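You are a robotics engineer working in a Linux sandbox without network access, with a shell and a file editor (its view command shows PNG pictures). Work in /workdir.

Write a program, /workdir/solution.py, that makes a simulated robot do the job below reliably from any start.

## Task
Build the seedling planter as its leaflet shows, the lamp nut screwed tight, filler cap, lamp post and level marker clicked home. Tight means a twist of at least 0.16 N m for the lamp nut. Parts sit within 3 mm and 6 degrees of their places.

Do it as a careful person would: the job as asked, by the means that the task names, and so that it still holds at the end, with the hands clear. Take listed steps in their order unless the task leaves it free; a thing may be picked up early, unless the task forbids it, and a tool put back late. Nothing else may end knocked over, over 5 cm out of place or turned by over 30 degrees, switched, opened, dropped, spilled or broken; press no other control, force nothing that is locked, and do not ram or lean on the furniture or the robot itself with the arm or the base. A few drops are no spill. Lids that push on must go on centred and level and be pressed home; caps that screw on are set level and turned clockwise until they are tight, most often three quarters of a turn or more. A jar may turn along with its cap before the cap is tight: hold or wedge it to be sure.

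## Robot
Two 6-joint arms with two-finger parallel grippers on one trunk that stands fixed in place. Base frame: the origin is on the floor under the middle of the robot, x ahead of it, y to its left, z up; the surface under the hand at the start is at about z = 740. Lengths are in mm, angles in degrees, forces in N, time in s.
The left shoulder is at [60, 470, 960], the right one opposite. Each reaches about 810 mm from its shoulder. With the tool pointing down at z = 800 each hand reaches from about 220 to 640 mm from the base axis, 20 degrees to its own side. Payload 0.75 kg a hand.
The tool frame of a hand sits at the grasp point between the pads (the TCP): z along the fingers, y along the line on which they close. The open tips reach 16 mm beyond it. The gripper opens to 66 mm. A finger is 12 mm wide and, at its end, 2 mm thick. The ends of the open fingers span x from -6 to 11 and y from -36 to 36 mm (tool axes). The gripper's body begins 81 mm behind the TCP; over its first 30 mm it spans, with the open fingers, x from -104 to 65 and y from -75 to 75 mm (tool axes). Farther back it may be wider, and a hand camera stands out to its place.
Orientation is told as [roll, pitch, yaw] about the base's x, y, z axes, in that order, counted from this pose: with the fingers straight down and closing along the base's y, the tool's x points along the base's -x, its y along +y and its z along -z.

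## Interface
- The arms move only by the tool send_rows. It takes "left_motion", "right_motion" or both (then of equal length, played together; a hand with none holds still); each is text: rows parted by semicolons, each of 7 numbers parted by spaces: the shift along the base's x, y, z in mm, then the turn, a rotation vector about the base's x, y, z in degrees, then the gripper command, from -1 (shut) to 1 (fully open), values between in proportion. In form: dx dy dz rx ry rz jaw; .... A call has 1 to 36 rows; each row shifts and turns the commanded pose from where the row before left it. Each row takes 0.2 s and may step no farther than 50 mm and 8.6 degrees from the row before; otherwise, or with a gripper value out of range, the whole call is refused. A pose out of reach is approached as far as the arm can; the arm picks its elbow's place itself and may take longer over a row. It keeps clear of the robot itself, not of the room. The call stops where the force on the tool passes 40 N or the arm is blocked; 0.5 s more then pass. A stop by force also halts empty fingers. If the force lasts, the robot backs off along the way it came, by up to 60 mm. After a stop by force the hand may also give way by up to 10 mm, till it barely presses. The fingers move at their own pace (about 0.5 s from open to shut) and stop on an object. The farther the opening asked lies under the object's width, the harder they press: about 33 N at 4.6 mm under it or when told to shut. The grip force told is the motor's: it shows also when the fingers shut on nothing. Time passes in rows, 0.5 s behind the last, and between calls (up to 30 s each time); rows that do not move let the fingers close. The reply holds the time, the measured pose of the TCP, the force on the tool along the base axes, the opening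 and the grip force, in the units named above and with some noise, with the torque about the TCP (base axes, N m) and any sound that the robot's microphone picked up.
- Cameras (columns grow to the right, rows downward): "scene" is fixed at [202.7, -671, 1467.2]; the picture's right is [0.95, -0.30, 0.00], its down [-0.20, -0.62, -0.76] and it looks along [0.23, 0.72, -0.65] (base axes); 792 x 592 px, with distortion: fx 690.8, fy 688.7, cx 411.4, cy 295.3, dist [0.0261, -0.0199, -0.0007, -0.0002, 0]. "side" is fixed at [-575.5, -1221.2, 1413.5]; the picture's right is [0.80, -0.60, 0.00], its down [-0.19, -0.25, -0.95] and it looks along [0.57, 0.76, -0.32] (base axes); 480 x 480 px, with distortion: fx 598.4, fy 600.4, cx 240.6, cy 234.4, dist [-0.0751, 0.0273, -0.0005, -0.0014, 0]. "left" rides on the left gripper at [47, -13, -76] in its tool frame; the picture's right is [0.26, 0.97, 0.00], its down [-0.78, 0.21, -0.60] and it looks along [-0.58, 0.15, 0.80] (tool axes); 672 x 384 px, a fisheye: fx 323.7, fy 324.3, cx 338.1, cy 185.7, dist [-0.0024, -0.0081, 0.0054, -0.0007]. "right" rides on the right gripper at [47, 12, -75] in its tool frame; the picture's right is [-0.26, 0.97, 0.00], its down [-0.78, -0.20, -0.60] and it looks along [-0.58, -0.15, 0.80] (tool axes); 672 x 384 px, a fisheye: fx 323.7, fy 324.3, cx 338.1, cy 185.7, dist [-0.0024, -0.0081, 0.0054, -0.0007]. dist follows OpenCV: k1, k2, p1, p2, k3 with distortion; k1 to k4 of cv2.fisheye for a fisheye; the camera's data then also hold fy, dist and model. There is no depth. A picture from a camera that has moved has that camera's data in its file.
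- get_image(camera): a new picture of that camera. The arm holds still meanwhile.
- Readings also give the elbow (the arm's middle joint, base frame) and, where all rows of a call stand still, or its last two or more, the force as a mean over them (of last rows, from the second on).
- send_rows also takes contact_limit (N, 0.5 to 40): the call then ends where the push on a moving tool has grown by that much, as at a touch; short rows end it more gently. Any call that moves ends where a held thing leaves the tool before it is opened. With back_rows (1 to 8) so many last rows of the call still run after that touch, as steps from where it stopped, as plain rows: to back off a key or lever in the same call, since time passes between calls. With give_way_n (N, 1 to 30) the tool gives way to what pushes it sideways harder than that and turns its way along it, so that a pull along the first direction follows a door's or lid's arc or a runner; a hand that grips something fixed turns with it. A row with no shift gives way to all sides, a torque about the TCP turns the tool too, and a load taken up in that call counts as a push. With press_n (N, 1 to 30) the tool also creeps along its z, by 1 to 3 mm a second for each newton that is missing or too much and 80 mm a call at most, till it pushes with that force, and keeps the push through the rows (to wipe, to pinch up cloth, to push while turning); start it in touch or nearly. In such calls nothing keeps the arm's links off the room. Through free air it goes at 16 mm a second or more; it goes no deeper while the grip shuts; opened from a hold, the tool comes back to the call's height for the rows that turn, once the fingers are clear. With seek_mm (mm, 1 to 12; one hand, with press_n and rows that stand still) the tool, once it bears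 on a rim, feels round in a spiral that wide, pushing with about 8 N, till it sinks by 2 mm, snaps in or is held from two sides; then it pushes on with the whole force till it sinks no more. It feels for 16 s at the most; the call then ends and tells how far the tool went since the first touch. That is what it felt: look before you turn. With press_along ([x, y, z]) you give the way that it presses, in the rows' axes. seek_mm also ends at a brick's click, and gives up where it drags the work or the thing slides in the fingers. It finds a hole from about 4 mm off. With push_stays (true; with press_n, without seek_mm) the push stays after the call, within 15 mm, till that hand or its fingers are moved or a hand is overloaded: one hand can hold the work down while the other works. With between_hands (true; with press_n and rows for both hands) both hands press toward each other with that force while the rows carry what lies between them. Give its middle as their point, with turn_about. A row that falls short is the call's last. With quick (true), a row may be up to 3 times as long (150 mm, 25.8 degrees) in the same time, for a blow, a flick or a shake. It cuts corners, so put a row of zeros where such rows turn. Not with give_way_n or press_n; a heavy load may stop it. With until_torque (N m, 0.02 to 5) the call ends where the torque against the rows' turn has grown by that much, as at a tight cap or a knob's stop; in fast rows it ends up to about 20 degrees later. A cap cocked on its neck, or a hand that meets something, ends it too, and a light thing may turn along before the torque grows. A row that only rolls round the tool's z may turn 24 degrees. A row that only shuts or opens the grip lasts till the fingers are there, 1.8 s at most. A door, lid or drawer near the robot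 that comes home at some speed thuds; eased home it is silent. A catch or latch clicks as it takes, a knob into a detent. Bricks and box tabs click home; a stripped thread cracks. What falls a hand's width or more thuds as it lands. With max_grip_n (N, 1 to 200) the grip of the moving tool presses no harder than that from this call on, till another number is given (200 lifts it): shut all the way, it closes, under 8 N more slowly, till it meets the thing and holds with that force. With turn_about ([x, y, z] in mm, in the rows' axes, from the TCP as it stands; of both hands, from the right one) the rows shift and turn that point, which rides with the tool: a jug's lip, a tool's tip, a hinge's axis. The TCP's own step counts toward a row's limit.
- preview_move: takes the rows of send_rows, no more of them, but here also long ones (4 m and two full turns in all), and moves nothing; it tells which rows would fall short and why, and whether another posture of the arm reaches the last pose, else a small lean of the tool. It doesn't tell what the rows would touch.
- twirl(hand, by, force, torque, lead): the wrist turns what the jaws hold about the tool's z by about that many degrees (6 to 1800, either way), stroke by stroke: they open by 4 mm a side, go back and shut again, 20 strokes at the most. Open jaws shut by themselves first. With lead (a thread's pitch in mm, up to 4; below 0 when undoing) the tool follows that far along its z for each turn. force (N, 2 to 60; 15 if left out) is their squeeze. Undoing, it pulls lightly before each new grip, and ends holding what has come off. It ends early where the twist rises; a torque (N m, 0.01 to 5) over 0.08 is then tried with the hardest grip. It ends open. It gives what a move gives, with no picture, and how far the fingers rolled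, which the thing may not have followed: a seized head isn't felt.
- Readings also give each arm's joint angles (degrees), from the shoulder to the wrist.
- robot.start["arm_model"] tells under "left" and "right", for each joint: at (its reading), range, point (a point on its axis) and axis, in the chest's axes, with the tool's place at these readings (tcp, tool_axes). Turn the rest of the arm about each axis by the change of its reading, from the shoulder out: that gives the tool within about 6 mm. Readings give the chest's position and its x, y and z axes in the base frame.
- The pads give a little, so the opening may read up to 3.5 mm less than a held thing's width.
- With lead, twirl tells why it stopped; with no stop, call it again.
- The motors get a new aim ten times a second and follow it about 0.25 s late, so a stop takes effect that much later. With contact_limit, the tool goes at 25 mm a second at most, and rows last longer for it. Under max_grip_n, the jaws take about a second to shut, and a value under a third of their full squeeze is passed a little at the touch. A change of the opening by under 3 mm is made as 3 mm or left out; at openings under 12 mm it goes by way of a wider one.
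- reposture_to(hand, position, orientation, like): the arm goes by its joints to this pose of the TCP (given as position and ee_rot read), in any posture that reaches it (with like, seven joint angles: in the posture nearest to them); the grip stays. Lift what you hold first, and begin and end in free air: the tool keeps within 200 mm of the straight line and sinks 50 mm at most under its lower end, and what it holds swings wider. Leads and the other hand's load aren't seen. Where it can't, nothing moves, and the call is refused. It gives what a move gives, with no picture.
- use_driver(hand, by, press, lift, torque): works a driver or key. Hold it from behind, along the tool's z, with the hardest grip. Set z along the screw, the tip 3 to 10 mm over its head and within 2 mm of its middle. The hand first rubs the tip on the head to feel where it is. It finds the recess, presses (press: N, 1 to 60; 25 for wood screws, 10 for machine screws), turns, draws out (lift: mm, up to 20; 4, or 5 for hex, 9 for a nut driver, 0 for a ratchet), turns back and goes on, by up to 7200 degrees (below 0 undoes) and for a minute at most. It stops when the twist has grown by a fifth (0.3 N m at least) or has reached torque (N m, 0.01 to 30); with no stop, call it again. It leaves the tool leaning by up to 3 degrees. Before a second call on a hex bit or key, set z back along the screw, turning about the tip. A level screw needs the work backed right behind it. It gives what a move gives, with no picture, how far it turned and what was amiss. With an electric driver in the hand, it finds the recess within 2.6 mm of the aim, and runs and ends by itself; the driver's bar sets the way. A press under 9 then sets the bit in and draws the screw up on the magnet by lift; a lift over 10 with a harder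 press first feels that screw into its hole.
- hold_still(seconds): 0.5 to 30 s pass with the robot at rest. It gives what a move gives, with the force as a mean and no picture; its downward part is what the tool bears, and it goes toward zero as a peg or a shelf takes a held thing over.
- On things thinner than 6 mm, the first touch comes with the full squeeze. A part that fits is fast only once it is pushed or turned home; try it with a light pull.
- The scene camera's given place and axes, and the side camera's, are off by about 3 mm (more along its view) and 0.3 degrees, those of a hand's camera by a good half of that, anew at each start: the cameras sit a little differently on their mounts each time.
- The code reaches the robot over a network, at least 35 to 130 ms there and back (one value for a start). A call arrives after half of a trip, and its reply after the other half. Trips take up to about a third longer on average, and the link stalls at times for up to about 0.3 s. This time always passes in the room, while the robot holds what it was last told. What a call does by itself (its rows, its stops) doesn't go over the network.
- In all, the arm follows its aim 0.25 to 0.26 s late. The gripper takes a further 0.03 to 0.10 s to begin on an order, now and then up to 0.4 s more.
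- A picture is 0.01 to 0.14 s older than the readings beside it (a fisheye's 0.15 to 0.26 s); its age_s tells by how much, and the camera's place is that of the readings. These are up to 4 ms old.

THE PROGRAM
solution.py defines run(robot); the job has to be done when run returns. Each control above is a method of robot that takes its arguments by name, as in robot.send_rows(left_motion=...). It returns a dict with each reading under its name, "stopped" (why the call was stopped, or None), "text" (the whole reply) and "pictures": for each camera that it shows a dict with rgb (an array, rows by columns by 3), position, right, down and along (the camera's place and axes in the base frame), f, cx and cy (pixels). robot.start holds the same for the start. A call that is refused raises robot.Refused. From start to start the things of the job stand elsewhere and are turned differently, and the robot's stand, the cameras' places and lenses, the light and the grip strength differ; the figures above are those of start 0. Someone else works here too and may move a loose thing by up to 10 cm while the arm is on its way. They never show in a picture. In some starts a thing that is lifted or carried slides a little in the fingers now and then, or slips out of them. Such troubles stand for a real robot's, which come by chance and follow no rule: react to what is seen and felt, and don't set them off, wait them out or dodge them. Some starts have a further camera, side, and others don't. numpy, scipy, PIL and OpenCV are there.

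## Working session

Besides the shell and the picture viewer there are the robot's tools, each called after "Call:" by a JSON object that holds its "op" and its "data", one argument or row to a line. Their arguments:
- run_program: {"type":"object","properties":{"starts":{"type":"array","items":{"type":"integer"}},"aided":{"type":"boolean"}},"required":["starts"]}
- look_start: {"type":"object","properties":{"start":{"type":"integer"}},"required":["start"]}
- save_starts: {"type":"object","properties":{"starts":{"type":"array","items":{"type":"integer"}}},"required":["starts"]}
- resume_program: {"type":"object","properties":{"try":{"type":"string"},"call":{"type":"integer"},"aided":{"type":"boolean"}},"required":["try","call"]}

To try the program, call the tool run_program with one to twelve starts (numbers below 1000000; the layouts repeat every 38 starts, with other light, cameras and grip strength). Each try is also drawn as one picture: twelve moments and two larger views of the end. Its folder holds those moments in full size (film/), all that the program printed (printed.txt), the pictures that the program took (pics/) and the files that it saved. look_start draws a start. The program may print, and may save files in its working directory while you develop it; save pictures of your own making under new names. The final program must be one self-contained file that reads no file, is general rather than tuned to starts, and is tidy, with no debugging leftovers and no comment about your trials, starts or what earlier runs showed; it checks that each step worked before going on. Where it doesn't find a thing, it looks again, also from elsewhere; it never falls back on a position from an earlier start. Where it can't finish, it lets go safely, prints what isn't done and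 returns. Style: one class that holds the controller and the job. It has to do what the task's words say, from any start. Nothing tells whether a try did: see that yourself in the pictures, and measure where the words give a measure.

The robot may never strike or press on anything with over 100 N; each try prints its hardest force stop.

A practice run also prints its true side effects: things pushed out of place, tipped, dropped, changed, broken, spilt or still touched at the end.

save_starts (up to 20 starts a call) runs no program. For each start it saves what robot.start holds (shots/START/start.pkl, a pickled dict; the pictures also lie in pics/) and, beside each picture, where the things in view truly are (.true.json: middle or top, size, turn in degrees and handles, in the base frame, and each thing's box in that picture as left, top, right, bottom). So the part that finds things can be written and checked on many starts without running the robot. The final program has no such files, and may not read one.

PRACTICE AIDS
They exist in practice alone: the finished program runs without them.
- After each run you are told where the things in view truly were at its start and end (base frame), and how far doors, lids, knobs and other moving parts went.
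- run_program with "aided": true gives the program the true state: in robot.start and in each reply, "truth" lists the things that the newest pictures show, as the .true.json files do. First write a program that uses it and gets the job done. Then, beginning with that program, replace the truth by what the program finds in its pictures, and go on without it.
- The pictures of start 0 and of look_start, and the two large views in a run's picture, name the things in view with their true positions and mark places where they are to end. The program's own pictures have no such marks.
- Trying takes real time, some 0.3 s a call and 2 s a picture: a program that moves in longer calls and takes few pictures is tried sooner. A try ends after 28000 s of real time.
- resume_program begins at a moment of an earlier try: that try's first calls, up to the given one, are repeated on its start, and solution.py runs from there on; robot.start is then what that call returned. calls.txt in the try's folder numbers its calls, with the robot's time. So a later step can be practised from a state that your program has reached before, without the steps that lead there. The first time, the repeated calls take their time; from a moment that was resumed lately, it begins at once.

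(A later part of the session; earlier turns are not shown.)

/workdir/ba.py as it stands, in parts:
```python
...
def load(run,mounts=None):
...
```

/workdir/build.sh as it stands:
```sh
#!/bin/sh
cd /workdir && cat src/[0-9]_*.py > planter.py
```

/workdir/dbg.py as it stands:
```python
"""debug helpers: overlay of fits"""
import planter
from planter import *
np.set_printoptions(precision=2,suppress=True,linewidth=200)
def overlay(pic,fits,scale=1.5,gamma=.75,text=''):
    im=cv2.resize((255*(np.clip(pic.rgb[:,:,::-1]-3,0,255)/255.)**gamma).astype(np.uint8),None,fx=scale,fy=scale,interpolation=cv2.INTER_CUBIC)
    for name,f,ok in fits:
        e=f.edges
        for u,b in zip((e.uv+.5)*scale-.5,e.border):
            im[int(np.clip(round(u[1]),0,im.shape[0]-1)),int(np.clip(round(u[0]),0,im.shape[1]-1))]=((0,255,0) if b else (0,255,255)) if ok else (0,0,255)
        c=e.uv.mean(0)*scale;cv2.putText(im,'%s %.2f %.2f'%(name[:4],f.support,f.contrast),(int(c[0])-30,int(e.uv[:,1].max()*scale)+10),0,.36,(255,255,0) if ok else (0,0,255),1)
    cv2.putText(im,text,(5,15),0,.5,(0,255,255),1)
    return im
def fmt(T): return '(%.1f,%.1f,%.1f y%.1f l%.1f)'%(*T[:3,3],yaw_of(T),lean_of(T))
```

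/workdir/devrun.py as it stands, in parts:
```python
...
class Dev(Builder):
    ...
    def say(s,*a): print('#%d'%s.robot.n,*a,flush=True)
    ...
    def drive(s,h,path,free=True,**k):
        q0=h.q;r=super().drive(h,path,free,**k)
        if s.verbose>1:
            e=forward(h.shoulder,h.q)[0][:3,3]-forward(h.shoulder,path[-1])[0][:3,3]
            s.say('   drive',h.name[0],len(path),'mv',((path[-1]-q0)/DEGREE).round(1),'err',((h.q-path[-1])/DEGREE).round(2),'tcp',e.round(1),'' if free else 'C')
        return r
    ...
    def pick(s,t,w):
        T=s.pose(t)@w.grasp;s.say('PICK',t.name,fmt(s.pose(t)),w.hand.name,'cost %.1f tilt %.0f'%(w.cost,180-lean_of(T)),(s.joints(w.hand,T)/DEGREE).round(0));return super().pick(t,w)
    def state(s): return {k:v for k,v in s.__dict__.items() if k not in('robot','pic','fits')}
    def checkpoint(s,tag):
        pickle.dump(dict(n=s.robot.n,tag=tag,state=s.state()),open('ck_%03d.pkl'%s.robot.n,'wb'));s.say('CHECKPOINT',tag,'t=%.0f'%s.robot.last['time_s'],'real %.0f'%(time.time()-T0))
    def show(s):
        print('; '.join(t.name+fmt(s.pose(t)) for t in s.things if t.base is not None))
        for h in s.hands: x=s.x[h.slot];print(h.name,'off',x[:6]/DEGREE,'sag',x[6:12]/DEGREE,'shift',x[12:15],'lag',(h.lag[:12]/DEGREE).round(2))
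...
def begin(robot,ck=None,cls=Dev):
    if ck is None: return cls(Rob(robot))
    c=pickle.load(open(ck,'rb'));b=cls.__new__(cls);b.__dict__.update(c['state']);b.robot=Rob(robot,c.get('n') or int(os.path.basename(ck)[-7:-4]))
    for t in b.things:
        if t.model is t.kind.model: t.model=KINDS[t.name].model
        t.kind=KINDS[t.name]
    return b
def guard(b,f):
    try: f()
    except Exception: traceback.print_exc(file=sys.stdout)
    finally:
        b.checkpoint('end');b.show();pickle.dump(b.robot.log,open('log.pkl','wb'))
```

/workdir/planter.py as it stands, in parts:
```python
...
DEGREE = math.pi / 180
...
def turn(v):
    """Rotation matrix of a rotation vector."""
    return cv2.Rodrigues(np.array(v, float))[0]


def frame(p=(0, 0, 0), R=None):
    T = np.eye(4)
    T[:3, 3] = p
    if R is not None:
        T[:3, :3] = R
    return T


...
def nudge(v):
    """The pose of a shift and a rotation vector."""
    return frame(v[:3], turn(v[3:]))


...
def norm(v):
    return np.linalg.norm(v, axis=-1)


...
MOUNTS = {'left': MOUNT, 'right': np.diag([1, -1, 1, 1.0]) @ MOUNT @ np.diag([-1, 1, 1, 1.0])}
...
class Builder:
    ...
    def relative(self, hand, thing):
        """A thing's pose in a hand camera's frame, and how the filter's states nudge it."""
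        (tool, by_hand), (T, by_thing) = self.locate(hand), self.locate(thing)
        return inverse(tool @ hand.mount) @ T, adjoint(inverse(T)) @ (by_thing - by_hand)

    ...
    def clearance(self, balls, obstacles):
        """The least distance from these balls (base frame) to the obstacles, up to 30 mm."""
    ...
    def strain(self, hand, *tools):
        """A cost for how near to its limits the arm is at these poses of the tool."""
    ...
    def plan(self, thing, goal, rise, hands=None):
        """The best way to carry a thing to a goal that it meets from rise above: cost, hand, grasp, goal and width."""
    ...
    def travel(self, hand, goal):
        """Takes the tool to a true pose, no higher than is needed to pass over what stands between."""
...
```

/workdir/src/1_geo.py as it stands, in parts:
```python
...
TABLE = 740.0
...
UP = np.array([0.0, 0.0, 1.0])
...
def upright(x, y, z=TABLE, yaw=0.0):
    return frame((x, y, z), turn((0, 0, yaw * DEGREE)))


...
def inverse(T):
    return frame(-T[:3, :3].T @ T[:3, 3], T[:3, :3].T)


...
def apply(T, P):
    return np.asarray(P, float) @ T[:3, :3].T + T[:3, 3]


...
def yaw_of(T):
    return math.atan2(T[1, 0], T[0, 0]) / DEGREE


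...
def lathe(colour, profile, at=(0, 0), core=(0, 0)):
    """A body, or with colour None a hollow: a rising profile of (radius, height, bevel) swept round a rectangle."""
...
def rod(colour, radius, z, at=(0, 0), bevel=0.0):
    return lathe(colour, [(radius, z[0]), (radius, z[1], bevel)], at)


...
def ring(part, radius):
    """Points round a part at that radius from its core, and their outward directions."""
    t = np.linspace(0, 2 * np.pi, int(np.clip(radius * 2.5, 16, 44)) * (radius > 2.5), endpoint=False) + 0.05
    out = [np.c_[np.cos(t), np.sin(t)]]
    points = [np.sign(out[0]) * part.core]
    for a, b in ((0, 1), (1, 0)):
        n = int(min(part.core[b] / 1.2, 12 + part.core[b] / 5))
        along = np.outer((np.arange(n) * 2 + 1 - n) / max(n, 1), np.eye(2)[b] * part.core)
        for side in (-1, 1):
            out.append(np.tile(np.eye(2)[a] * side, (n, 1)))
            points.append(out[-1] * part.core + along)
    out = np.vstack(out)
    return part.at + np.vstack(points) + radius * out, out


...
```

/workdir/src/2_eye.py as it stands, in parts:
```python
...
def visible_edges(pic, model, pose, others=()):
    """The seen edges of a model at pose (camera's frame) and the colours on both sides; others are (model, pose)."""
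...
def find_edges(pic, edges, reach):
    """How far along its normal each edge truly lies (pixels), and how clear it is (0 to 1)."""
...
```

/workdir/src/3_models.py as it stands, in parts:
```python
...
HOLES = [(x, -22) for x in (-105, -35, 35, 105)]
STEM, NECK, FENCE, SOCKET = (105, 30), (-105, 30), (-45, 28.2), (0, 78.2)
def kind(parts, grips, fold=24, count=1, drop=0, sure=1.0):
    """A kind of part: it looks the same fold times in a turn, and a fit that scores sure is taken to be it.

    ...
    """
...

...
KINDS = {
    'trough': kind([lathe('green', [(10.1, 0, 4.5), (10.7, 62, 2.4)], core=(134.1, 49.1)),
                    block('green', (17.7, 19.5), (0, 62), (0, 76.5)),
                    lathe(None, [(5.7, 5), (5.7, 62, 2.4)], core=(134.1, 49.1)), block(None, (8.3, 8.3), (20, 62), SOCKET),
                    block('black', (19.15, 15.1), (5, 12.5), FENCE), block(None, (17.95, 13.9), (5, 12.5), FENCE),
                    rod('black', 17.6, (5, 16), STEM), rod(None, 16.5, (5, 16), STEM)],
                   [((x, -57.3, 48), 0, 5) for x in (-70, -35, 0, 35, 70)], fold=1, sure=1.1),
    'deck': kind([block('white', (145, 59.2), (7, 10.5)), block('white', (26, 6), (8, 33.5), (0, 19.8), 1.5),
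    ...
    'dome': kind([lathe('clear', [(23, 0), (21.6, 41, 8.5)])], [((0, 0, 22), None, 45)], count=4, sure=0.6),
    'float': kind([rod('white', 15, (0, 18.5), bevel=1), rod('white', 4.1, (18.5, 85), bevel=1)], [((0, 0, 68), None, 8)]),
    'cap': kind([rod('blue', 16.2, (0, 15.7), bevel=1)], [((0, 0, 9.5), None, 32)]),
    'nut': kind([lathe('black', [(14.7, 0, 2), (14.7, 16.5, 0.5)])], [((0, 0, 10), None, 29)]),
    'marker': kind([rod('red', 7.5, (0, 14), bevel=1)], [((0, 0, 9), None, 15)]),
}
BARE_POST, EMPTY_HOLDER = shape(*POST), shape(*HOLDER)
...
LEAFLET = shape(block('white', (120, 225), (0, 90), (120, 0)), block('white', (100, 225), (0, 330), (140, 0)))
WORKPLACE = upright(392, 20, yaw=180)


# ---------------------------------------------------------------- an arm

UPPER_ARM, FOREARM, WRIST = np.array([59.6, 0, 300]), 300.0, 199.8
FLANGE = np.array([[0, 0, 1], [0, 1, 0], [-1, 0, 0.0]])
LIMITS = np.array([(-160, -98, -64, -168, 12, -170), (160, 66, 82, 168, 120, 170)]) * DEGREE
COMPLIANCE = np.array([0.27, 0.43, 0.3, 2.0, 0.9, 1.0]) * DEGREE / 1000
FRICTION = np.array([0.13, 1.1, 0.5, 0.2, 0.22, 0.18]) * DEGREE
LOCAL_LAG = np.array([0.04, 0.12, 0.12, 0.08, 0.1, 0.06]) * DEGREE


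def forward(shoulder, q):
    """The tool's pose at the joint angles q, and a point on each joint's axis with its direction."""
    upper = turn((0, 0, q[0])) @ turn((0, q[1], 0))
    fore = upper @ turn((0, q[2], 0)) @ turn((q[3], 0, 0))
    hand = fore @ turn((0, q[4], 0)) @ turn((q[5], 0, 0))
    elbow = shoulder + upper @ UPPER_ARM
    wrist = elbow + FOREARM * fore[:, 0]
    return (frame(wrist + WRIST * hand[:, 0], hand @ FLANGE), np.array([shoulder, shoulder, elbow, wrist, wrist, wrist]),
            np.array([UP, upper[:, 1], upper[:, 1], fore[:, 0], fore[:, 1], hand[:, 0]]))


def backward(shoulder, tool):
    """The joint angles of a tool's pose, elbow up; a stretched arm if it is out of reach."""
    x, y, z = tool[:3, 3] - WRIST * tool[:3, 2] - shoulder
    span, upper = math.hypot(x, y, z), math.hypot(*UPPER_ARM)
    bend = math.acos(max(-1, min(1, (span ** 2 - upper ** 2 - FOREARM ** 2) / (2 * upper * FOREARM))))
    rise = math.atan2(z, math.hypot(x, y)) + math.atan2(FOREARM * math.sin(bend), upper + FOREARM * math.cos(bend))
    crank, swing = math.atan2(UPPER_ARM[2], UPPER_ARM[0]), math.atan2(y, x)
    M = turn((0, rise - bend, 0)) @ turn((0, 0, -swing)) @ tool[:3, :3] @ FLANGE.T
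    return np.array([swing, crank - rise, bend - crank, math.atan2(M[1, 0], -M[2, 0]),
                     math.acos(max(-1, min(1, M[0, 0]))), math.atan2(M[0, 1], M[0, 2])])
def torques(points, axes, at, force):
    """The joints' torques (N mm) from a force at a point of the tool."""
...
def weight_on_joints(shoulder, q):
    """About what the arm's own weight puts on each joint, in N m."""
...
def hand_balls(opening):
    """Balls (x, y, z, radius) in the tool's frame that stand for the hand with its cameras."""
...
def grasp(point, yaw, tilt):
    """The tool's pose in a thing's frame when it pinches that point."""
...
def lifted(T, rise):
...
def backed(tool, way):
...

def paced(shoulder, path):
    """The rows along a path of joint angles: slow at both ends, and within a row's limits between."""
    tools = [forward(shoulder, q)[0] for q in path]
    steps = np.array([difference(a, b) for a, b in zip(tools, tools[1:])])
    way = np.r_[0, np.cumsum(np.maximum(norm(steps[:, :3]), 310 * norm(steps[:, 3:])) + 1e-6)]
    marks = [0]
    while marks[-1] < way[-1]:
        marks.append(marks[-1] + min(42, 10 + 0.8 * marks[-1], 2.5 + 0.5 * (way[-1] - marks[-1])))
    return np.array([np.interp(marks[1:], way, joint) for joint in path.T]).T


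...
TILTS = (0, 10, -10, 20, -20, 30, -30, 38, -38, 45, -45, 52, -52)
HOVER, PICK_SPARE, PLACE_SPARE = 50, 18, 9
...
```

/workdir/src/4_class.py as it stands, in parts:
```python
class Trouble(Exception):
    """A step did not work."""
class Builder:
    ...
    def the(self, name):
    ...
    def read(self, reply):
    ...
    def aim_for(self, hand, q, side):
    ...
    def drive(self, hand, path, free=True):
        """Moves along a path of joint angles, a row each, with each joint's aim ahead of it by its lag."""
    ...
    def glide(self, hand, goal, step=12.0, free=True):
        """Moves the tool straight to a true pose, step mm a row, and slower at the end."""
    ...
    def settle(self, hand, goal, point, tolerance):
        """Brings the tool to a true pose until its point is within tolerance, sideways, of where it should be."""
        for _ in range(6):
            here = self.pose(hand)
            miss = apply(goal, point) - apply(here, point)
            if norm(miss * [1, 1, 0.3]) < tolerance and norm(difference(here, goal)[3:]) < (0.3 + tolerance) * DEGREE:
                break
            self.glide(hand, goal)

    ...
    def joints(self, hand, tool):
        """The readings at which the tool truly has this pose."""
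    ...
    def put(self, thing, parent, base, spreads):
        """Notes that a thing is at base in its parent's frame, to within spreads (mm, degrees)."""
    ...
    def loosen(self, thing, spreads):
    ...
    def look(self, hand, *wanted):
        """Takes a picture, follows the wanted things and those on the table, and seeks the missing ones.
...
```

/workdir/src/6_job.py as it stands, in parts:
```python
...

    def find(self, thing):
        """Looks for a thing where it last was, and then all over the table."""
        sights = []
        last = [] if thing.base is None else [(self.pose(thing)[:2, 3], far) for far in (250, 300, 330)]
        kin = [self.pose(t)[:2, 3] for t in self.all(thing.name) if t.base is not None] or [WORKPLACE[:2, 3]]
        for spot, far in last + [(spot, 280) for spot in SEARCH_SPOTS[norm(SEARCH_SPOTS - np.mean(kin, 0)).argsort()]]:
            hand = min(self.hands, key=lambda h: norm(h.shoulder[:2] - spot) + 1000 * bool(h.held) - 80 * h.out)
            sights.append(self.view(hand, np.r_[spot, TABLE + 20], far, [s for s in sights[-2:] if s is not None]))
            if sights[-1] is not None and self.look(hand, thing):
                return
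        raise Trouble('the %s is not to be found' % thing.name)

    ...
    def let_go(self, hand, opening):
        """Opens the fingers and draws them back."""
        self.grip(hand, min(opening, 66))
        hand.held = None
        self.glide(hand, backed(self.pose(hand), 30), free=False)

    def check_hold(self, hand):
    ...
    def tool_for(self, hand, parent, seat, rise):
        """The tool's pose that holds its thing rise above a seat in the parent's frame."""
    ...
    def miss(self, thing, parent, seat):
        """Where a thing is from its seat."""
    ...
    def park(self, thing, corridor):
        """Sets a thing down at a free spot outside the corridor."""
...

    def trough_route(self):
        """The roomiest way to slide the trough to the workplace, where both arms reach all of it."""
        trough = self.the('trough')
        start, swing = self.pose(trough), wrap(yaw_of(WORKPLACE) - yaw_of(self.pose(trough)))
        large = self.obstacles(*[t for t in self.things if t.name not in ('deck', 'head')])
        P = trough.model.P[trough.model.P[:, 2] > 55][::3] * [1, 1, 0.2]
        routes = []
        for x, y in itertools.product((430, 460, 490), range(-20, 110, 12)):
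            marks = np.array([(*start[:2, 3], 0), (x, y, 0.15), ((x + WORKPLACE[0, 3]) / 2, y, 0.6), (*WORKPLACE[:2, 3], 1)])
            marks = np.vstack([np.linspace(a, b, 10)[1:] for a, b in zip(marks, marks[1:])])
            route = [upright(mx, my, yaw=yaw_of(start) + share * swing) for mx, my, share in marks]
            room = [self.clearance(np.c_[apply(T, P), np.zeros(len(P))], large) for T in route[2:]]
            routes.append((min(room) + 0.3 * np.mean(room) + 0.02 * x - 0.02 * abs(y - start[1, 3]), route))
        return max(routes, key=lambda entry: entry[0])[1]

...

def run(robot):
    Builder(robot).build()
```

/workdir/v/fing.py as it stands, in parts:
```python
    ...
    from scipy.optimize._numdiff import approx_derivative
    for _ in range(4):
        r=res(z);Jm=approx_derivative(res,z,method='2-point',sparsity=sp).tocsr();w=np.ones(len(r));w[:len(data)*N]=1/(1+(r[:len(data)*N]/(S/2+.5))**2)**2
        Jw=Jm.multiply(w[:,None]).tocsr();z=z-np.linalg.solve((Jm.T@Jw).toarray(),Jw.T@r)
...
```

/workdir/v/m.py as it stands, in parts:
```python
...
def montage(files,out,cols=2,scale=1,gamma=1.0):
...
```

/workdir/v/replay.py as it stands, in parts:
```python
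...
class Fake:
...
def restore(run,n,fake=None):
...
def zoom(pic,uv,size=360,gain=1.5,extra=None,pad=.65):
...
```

View /workdir/v/a.png

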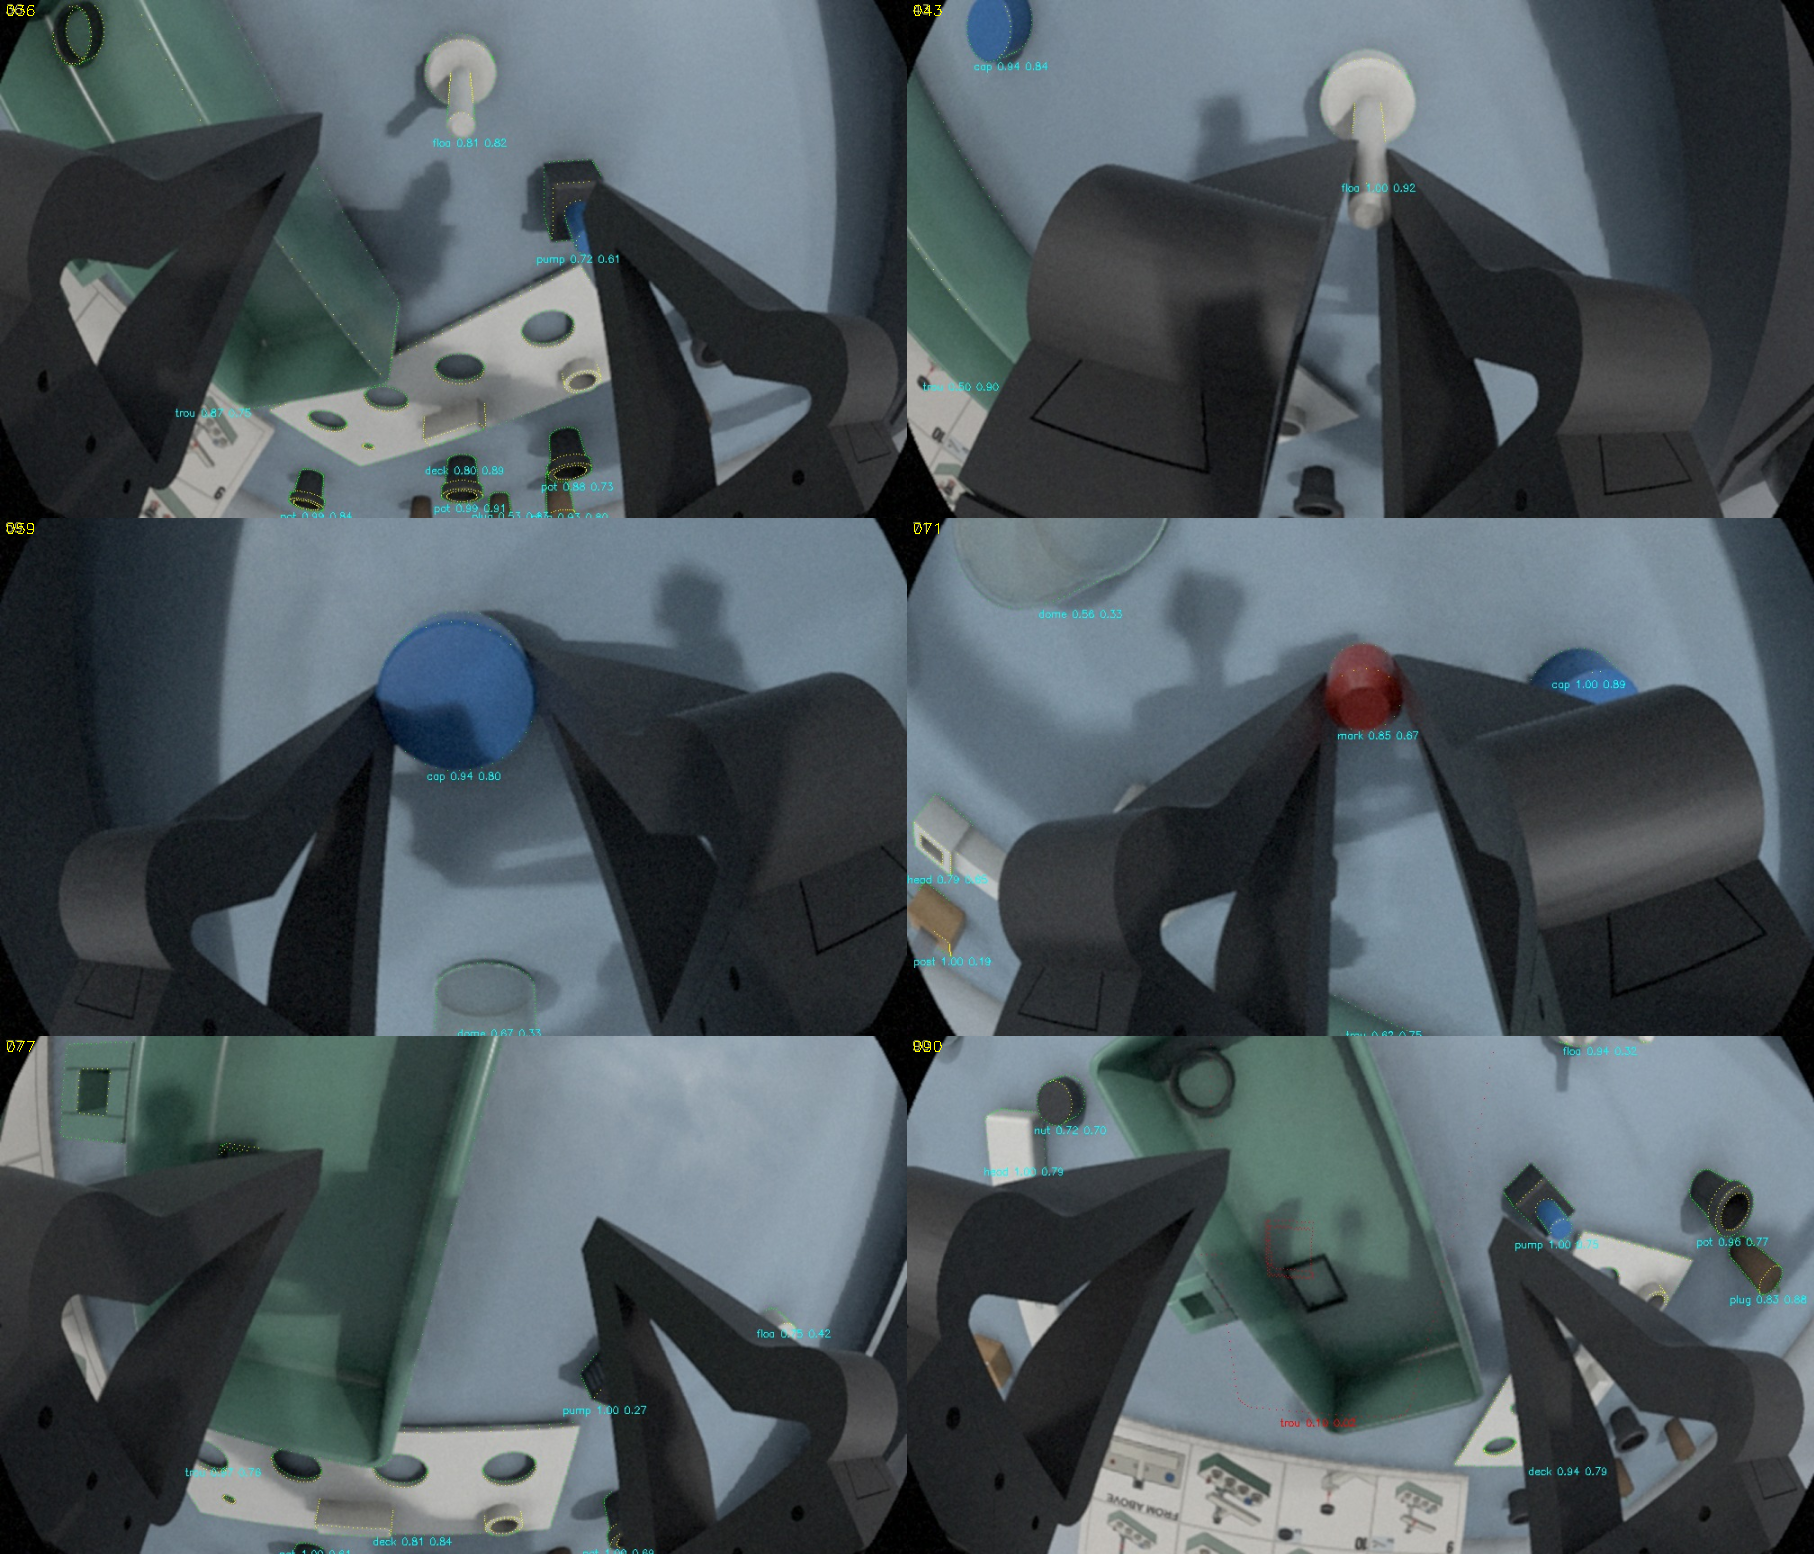

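```bash
cd /workdir && head -3 runs/009_start1/calls.txt; tail -2 runs/009_start1/calls.txt; ls runs/009_start1/pics | head -5
python - <<'E'
import sys;sys.path.insert(0,'/workdir')
import cv2,numpy as np
from v.z import zoom
import glob
print(glob.glob('/workdir/runs/00[3-6]*/pics/*.png')[:0])
im=cv2.imread('/workdir/start0/pics/000_scene.png')
E
ls v/*.jpg v/*.png | grep -v /o | head -20
```

```text
1 0.1 s get_image
2 0.3 s get_image
3 2.4 s get_image
97 181.1 s send_rows
98 181.2 s get_image
033_left.json
033_left.png
037_right.json
037_right.png
040_right.json
[]
v/a.jpg
v/a.png
v/b.jpg
v/b.png
v/sheet0.jpg
v/sheet12.jpg
v/sheet18.jpg
v/sheet24.jpg
v/sheet30.jpg
v/sheet36.jpg
v/sheet6.jpg
```

```bash
cd /workdir && cat > v/comp.py <<'E'
import sys;sys.path.insert(0,'/workdir')
from dbg import *
import pickle
def series(runs,name):
    out=[]
    for run in runs:
        L=pickle.load(open(run+'/log.pkl','rb'));ck=sorted(__import__('glob').glob(run+'/ck_*.pkl'))[-1]
        h=[h for h in pickle.load(open(ck,'rb'))['state']['hands'] if h.name==name][0]
        aim=h.aim.copy()
        for l in L[::-1]:
            if name+'_motion' not in l['kw']:
                if l['name'] not in('get_image','send_rows'): break
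                continue
            r=l['r'];R=Rotation.from_euler('xyz',r[name+'_ee_rot'],degrees=True).as_matrix()*[-1,1,-1];T=frame(r[name+'_position'],R)
            q=backward(h.shoulder,T);_,p,a=forward(h.shoulder,q)
            tau=-(torques(p,a,T[:3,3],np.array(r[name+'_contact_force']))/1000+a@np.array(r[name+'_ft_torque']))
            out.append((l['n'],(backward(h.shoulder,aim)-q)/DEGREE,tau,weight_on_joints(h.shoulder,q)))
            if r['stopped'] or len(l['kw'])>1: break
            for row in l['kw'][name+'_motion'].split(';')[::-1]:
                v=np.array(row.split(),float);aim=frame(aim[:3,3]-v[:3],turn(-v[3:6]*DEGREE)@aim[:3,:3])
    return out
if __name__=='__main__':
  for name in MOUNTS:
    S=series(sys.argv[1:],name)
    if len(S)<8: continue
    d,t,w=(np.array([s[k] for s in S]) for k in(1,2,3))
    for j in range(6):
        A=np.c_[t[:,j],w[:,j],np.ones(len(S))];c=np.linalg.lstsq(A,d[:,j],rcond=None)[0]
        print(name,j,'deg/Nm %.2f sag %.2f off %.2f'%tuple(c),'rms %.2f'%(A@c-d[:,j]).std(),'tau range',t[:,j].min().round(2),t[:,j].max().round(2))
E
python v/comp.py runs/008_start1 runs/009_start1
```

```text
left 0 deg/Nm 0.32 sag 0.00 off 0.05 rms 0.15 tau range -5.08 0.76
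left 1 deg/Nm 0.14 sag 0.02 off -1.65 rms 1.06 tau range -4.78 6.37
left 2 deg/Nm 0.10 sag 0.12 off -0.66 rms 0.28 tau range -6.88 6.85
left 3 deg/Nm 0.24 sag -1.39 off 0.00 rms 0.12 tau range -0.56 0.56
left 4 deg/Nm -0.05 sag -2.26 off 0.13 rms 0.29 tau range -5.56 5.35
left 5 deg/Nm 3.66 sag 0.00 off -0.02 rms 0.22 tau range -0.06 1.26
right 0 deg/Nm 0.05 sag 0.00 off -0.02 rms 0.12 tau range -1.16 1.2
right 1 deg/Nm 0.16 sag -0.04 off -0.79 rms 0.97 tau range -4.94 3.14
right 2 deg/Nm 0.07 sag 0.01 off -0.38 rms 0.24 tau range -6.18 5.93
right 3 deg/Nm -0.02 sag -1.51 off -0.00 rms 0.16 tau range -0.39 0.49
right 4 deg/Nm 0.02 sag -1.83 off 0.10 rms 0.27 tau range -4.53 4.75
right 5 deg/Nm 2.79 sag 0.00 off -0.04 rms 0.24 tau range -0.08 0.08
```

```bash
cd /workdir && cat > v/zz.py <<'E'
"""zz.py run n:name[:k] ... zoom on fitted things"""
import sys;sys.path.insert(0,'/workdir')
from v.replay import *
import v.m as M
run=glob.glob('runs/%s_*'%sys.argv[1])[0];F=Fake(run);out=[];size=int(os.environ.get('S',600))
for a in sys.argv[2:]:
    n,name,*k=a.split(':');b,h=restore(run,int(n),F)
    t=b.all(name)[int(k[0])] if k else h.held if h.held and h.held.name==name else min([t for t in b.all(name) if t.base is not None],key=lambda t:norm(b.relative(h,t)[0][:3,3]))
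    pose=b.relative(h,t)[0];free=b.pic.free
    e=visible_edges(b.pic,t.model,pose,[(o.model,b.relative(h,o)[0]) for o in b.things if o.known and o is not t]);o,c=find_edges(b.pic,e,4)
    im=zoom(b.pic,e.uv,size,float(os.environ.get('G',1.3)),extra=(e.uv+o[:,None]*e.normal)[c>.05],pad=float(os.environ.get('P',.8)));cv2.putText(im,a,(5,15),0,.5,(0,255,255));out.append(im)
    if h.held is t: print(a,fmt(b.pose(t)),'in tool',(t.base@nudge(b.x[t.slot]))[:3,3],'nudge',b.x[t.slot]/[1,1,1,DEGREE,DEGREE,DEGREE])
M.montage(out,'v/a.png',min(len(out),1800//size))
E
python v/zz.py 009 43:float 59:cap 71:marker 36:float 49:cap 64:marker
```

```text
43:float (278.3,137.7,760.3 y0.2 l1.6) in tool [ 4.2   0.49 77.5 ] nudge [-0.33  0.15  1.59  1.69 -0.88  0.  ]
59:cap (281.2,-130.3,760.8 y15.1 l1.9) in tool [ 2.6   0.39 20.26] nudge [ 0.38  0.02  1.18  0.08 -1.62  0.  ]
71:marker (315.9,-186.8,758.1 y0.0 l1.7) in tool [ 4.49 -0.25 20.18] nudge [-0.13 -0.7  -0.21 -0.92 -1.45  0.  ]
```

View /workdir/v/a.png

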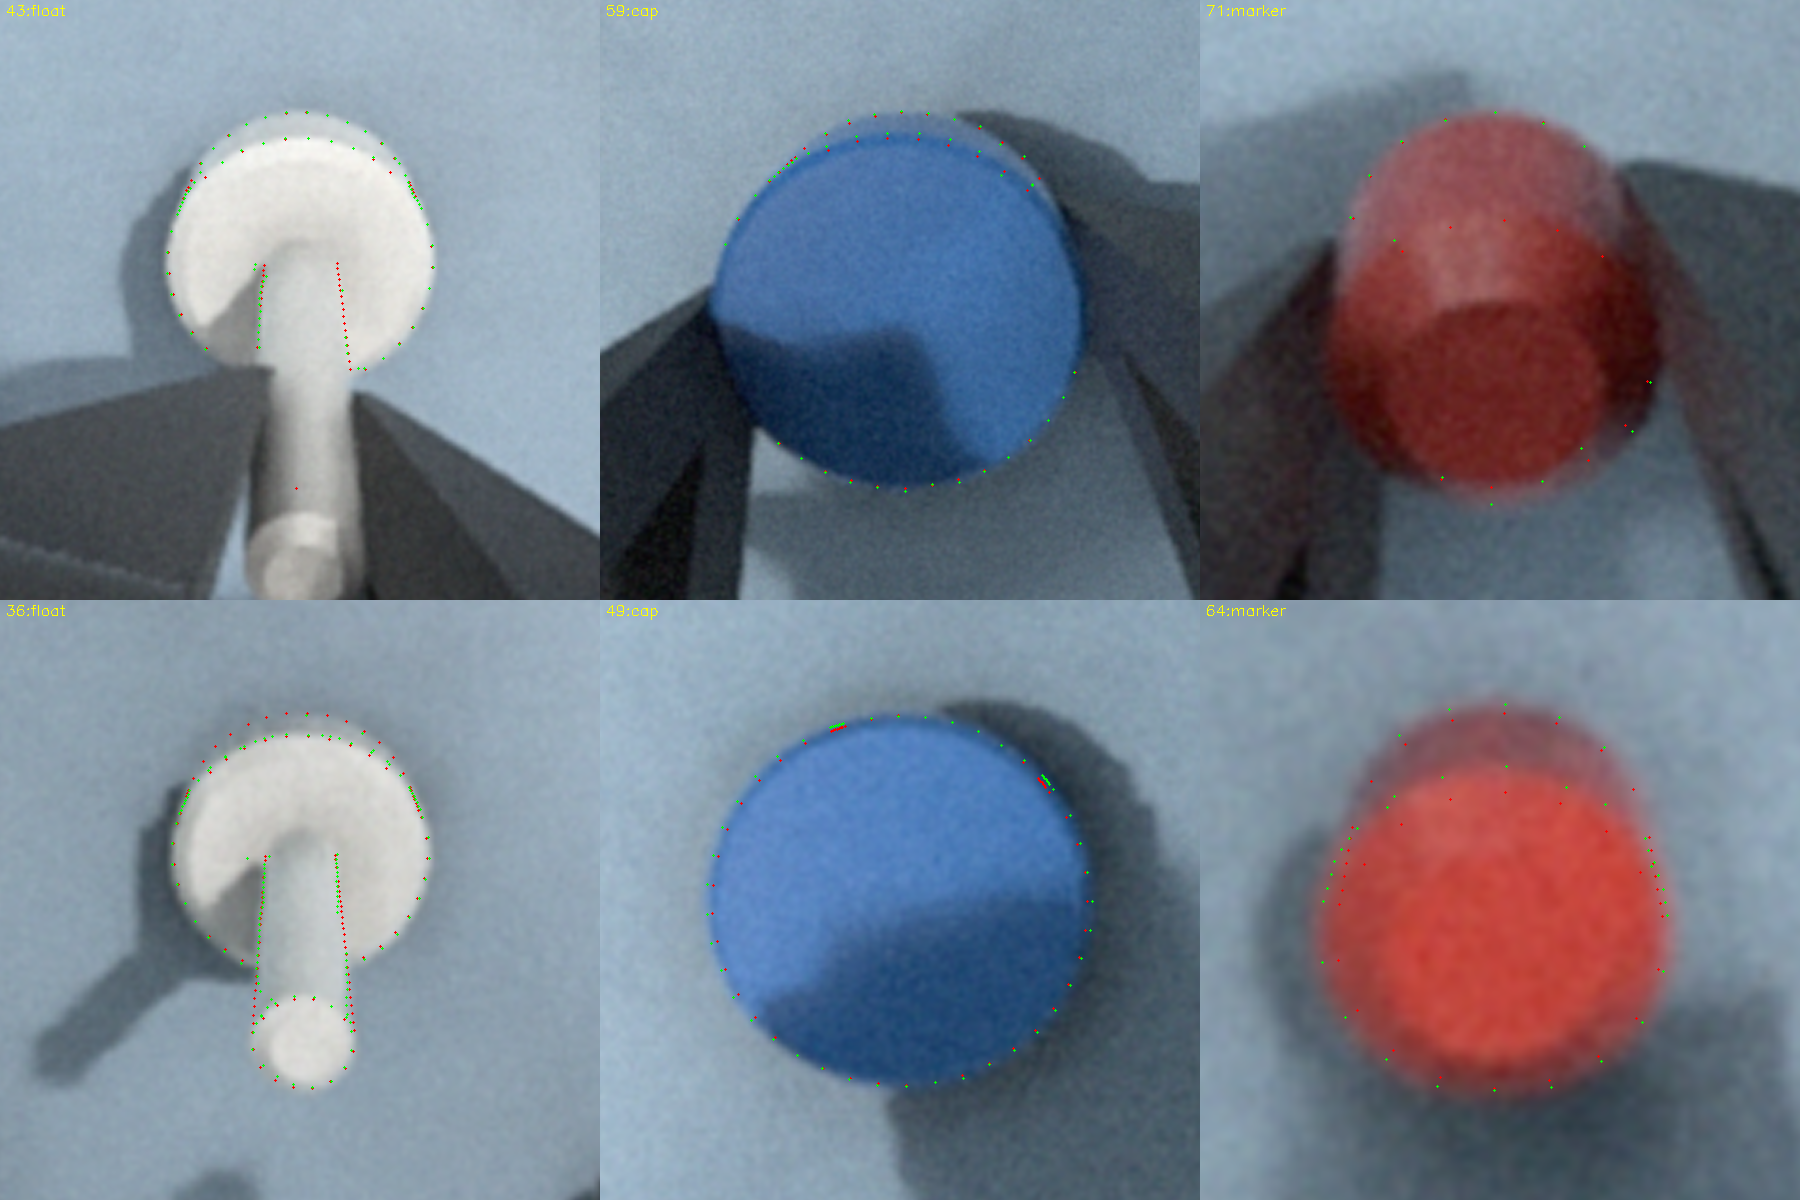

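```bash
cd /workdir && python - <<'E'
s=open('src/1_geo.py').read()
s=s.replace("int(np.clip(radius * 2.5, 16, 44))","int(np.clip(radius * 4, 20, 44))")
open('src/1_geo.py','w').write(s)
s=open('src/3_models.py').read()
s=s.replace("kind([rod('red', 7.5, (0, 14), bevel=1)], [((0, 0, 9), None, 15)])","kind([lathe('red', [(8, 0), (8, 11), (5, 15)])], [((0, 0, 8), None, 16)])")
s=s.replace("rod('white', 4.1, (18.5, 85), bevel=1)]","lathe('white', [(4.05, 18.5), (4.05, 83), (2.7, 85)])]")
s=s.replace("kind([rod('blue', 16.2, (0, 15.7), bevel=1)], [((0, 0, 9.5), None, 32)])","kind([rod('blue', 16.4, (0, 15.7), bevel=1)], [((0, 0, 9.5), None, 33)])")
s=s.replace("[((x, -57.3, 48), 0, 5) for x in (-70, -35, 0, 35, 70)], fold=1","[((142.3, -10, 48), 90, 6), ((-112, -57.3, 48), 0, 6)], fold=1")
s=s.replace("WORKPLACE = upright(392, 20, yaw=180)\n","""WORKPLACE = upright(392, 20, yaw=180)


def fitting(parent, seat, entry, play, force=0):
    \"\"\"How a part goes in: its seat on its parent, how high above it they first meet, the play, and the push to click.\"\"\"
    return Bag(parent=parent, seat=frame(seat), entry=entry, play=play, force=force)


FITTINGS = {
    'pump': [fitting('trough', (*FENCE, 5), 7.5, 0.8)],
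    'float': [fitting('trough', (*STEM, 5), 11, 1.3)],
    'deck': [fitting('trough', (0, 0, 55), 28, 1.1)],
    'marker': [fitting('float', (0, 0, 76), 9, 0.7, 22)],
    'cap': [fitting('deck', (*NECK, 10.5), 12.2, 0.7, 22)],
    'pot': [fitting('deck', (*at, -21.5), 32, 2) for at in HOLES],
    'plug': [fitting('deck', (*at, -18.5), 38, 2) for at in HOLES],
    'dome': [fitting('deck', (*at, 10.5), 21, 1.3) for at in HOLES],
    'post': [fitting('trough', (*SOCKET, 15), 42, 0.5, 22)],
    'head': [fitting('post', (0, 0, 155), 20, 0.5)],
    'nut': [fitting('post', (0, 0, 177.3), 10.7, 0.6)],
}


def towed(start, point, marks):
    \"\"\"The poses that the trough slides through as a point of it is drawn from mark to mark.\"\"\"
    route = [start]
    for mark in marks:
        at = apply(route[-1], point)[:2]
        arm, step = at - route[-1][:2, 3], mark - at
        T = upright(0, 0, yaw=yaw_of(route[-1]) + (arm[0] * step[1] - arm[1] * step[0]) / (125 ** 2 + arm @ arm) / DEGREE)
        route.append(frame(np.r_[mark - apply(T, point)[:2], 0]) @ T)
    return route
""")
open('src/3_models.py','w').write(s)

s=open('src/6_job.py').read()
a=s.index("    def trough_route(self):");b=s.index("def run(robot):")
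s=s[:a]+'''    def trough_route(self, start, point):
        """The roomiest way to tow a point of the trough to where it lies at the workplace."""
        trough = self.the('trough')
        large = self.obstacles(*[t for t in self.things if t.name not in ('deck', 'head')])
        P = trough.model.P[trough.model.P[:, 2] > 55][::3] * [1, 1, 0.2]
        first, last = apply(start, point)[:2], apply(WORKPLACE, point)[:2]
        share, routes = np.linspace(0, 1, int(norm(last - first) / 12) + 3)[1:, None], []
        for bow in (0, -0.06, 0.06, -0.12, 0.12, -0.18, 0.18):
            aside = 4 * bow * share * (1 - share) * (last - first)[::-1] * [-1, 1]
            route = towed(start, point, first + share * (last - first) + aside)
            room = np.array([self.clearance(np.c_[apply(T, P), np.zeros(len(P))], large) for T in route])
            routes.append((np.minimum(room - 14, 0).sum() - abs(bow), route))
        return max(routes, key=lambda entry: entry[0])[1]

    def clear_way(self, route):
        """Sets aside the small parts that the trough would meet on a route."""
        corridor = [(self.the('trough').model, inverse(T), T[:3, 3]) for T in route]
        for thing in self.things:
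            foot = np.r_[self.pose(thing)[:2, 3], TABLE + 3, thing.model.hi[0]]
            if thing.model.size < 60 and self.clearance(foot[None], corridor) < 18:
                self.park(thing, corridor)

    def tow(self, point, across, width):
        """Pinches the trough's wall at a point and draws that to its place; the wrist follows the trough's swing."""
        trough, best = self.the('trough'), Bag(cost=np.inf)
        route, obstacles = self.trough_route(self.pose(trough), point), self.obstacles(trough)
        for hand, yaw, tilt in itertools.product(self.hands, (across, across + 180), TILTS[:7]):
            grip = grasp(point, yaw, tilt)
            tools = [backed(route[0] @ grip, HOVER)] + [T @ grip for T in route[::4] + route[-1:]]
            cost = self.strain(hand, *tools) + (tilt / 25) ** 2
            if cost < best.cost and min(self.room(hand, tool, hand_balls(25), obstacles) for tool in tools) > 8:
                best = Bag(cost=cost, hand=hand, grasp=grip, width=width)
        if best.cost == np.inf:
            raise Trouble('no way to tow the trough')
        hand = best.hand
        self.pick(trough, best)
        tools = [self.tool_for(hand, None, T, 0) for T in route]
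        self.drive(hand, paced(hand.shoulder, np.array([self.joints(hand, tool) for tool in tools]), 25), free=False)
        self.drive(hand, [2 * self.joints(hand, tools[-1]) - hand.q], free=False)
        here = self.pose(trough)
        self.put(trough, None, upright(*here[:2, 3], yaw=yaw_of(here)), [8, 8, 0.3, 0.1, 0.1, 5])
        self.let_go(hand, 30)
        self.find(trough, hand)

    def fetch_trough(self):
        """Tows the trough, end by end, to where both arms reach all of it."""
        trough = self.the('trough')
        for _ in range(6):
            route, due = [self.pose(trough)], []
            for grip in trough.kind.grips:
                if norm(apply(route[-1], grip[0]) - apply(WORKPLACE, grip[0])) > 12:
                    route += self.trough_route(route[-1], grip[0])
                    due.append(grip)
            if not due:
                return
            self.clear_way(route)
            self.tow(*due[0])

    def aim_held(self, hand, parent):
        """Looks at the held thing, which may have slid in the fingers, and at what it is to go into."""
        self.check_hold(hand)
        self.loosen(hand.held, [0.7, 0.7, 0.7, 1, 1, hand.held.kind.fold < 24])
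        self.look(hand, hand.held, parent)
        if not hand.held.seen:
            self.loosen(hand.held, [4, 4, 4, 8, 8, 8 * (hand.held.kind.fold < 24)])
            self.look(hand, hand.held, parent)
        if not hand.held.seen or not parent.seen:
            raise Trouble('the %s or the %s is not seen' % (hand.held.name, parent.name))

    def insert(self, hand, parent, seat, how):
        """Lowers the held thing into its seat; where it lands on the rim, it is lifted and aimed anew."""
        thing = hand.held
        self.travel(hand, self.tool_for(hand, parent, seat, how.entry + 16))
        self.aim_held(hand, parent)
        for attempt in range(5):
            foot = apply(inverse(self.pose(hand)), self.pose(thing)[:3, 3])
            self.glide(hand, self.tool_for(hand, parent, seat, how.entry + 6))
            self.aim_held(hand, parent)
            self.settle(hand, self.tool_for(hand, parent, seat, how.entry + 3), foot, 0.6 * how.play)
            self.glide(hand, self.tool_for(hand, parent, seat, thing.kind.drop or -2.5), 4 + how.entry / 8, free=False)
            if self.miss(thing, parent, seat)[2] < max(how.entry - 3.5, thing.kind.drop + 3):
                return
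        raise Trouble('the %s does not go in' % thing.name)

    def push(self, hand, force):
        """Presses the held thing straight down with about that force, and eases off."""
        tool, points, axes = forward(hand.shoulder, hand.q)
        at = tool[:3, 3] + self.pose(hand.held)[:3, 3] - self.pose(hand)[:3, 3]
        extra = COMPLIANCE * torques(points, axes, at, -force * UP)
        hand.side = np.sign(extra) * (abs(extra) > 0.1 * DEGREE)
        self.send(hand, [self.aim_for(hand, hand.q + share * extra, hand.side) for share in (0.3, 0.6, 0.8, 1, 1)])
        self.send(hand, [self.aim_for(hand, hand.q, hand.side)] * 2)

    def fit_in(self, thing, how):
        """Takes a part from where it is to its seat."""
        parent = self.the(how.parent)
        way = self.plan(thing, self.pose(parent) @ how.seat, how.entry + 16)
        if way.cost == np.inf:
            raise Trouble('no way to carry the %s' % thing.name)
        hand, seat = way.hand, how.seat @ way.spin
        self.pick(thing, way)
        self.glide(hand, lifted(self.pose(hand), 22), free=False)
        self.check_hold(hand)
        self.insert(hand, parent, seat, how)
        if how.force:
            self.push(hand, how.force)
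        self.put(thing, parent, how.seat, [1.5, 1.5, 2, 2, 2, 2 * (thing.kind.fold < 24)])
        self.let_go(hand, way.width + PLACE_SPARE)
        self.look(hand, thing, parent)


'''+s[b:]
s=s.replace('''    def find(self, thing):
        """Looks for a thing where it last was, and then all over the table."""''','''    def find(self, thing, first=None):
        """Looks for a thing where it last was, and then all over the table."""''')
s=s.replace("+ 1000 * bool(h.held) - 80 * h.out)\n","+ 1000 * bool(h.held) - 80 * h.out)\n            hand, first = first or hand, None\n            hand.opening = hand.opening if hand.held else 66\n")
s=s.replace('''        """Opens the fingers and draws them back."""
        self.grip(hand, min(opening, 66))
        hand.held = None
        self.glide(hand, backed(self.pose(hand), 30), free=False)
''','''        """Opens the fingers and draws them back."""
        self.grip(hand, min(opening, 66))
        hand.held = None
        self.glide(hand, backed(self.pose(hand), 45), 14, free=False)
''')
open('src/6_job.py','w').write(s)
s=open('src/3_models.py').read()
s=s.replace("def paced(shoulder, path):","def paced(shoulder, path, fastest=42):").replace("min(42, 10 +","min(fastest, 10 +")
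open('src/3_models.py','w').write(s)
s=open('src/4_class.py').read()
s=s.replace("""        for _ in range(6):
            here = self.pose(hand)""","""        for _ in range(4):
            here = self.pose(hand)""")
open('src/4_class.py','w').write(s)
s=open('devrun.py').read()
s=s.replace("    def state(s):","""    def miss(s,t,p,seat):
        m=super().miss(t,p,seat);s.say(' miss',t.name,(m/[1,1,1,DEGREE,DEGREE,DEGREE]).round(1));return m
    def send(s,h,aims,**k):
        r=super().send(h,aims,**k);s.F=s.robot.last[h.name+'_contact_force'];s.Tq=s.robot.last[h.name+'_ft_torque']
        if s.verbose>2 or getattr(s,'pushing',0): s.say('   send',h.name[0],fmt(s.pose(h.held or h)),'F',s.F,'T',s.Tq,'gap',h.gap)
        return r
    def push(s,*a): s.pushing=1;r=super().push(*a);s.pushing=0;return r
    def state(s):""")
s=s.replace("'' if free else 'C')","'' if free else 'C F%s gap %s'%(s.F,h.gap))")
s=s.replace("if t.model is t.kind.model: t.model=KINDS[t.name].model","if t.model is t.kind.model: t.model=KINDS[t.name].model\n        elif t.name=='post': t.model=BARE_POST")
open('devrun.py','w').write(s)
E
./build.sh; cat > solution.py <<'E'
import sys;sys.path.insert(0,'/workdir')
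from devrun import *
def run(robot):
    b=begin(robot,'/workdir/runs/009_start1/ck_033.pkl');b.verbose=2
    def f():
        b.fetch_trough();b.show();b.checkpoint('trough')
        for n in ('pump','float','deck'):
            t=b.the(n);how=FITTINGS[n][0];b.fit_in(t,how);b.miss(t,t.parent,how.seat);b.checkpoint(n)
    guard(b,f)
E
python -c "import devrun"
```

```text
(no output)
```

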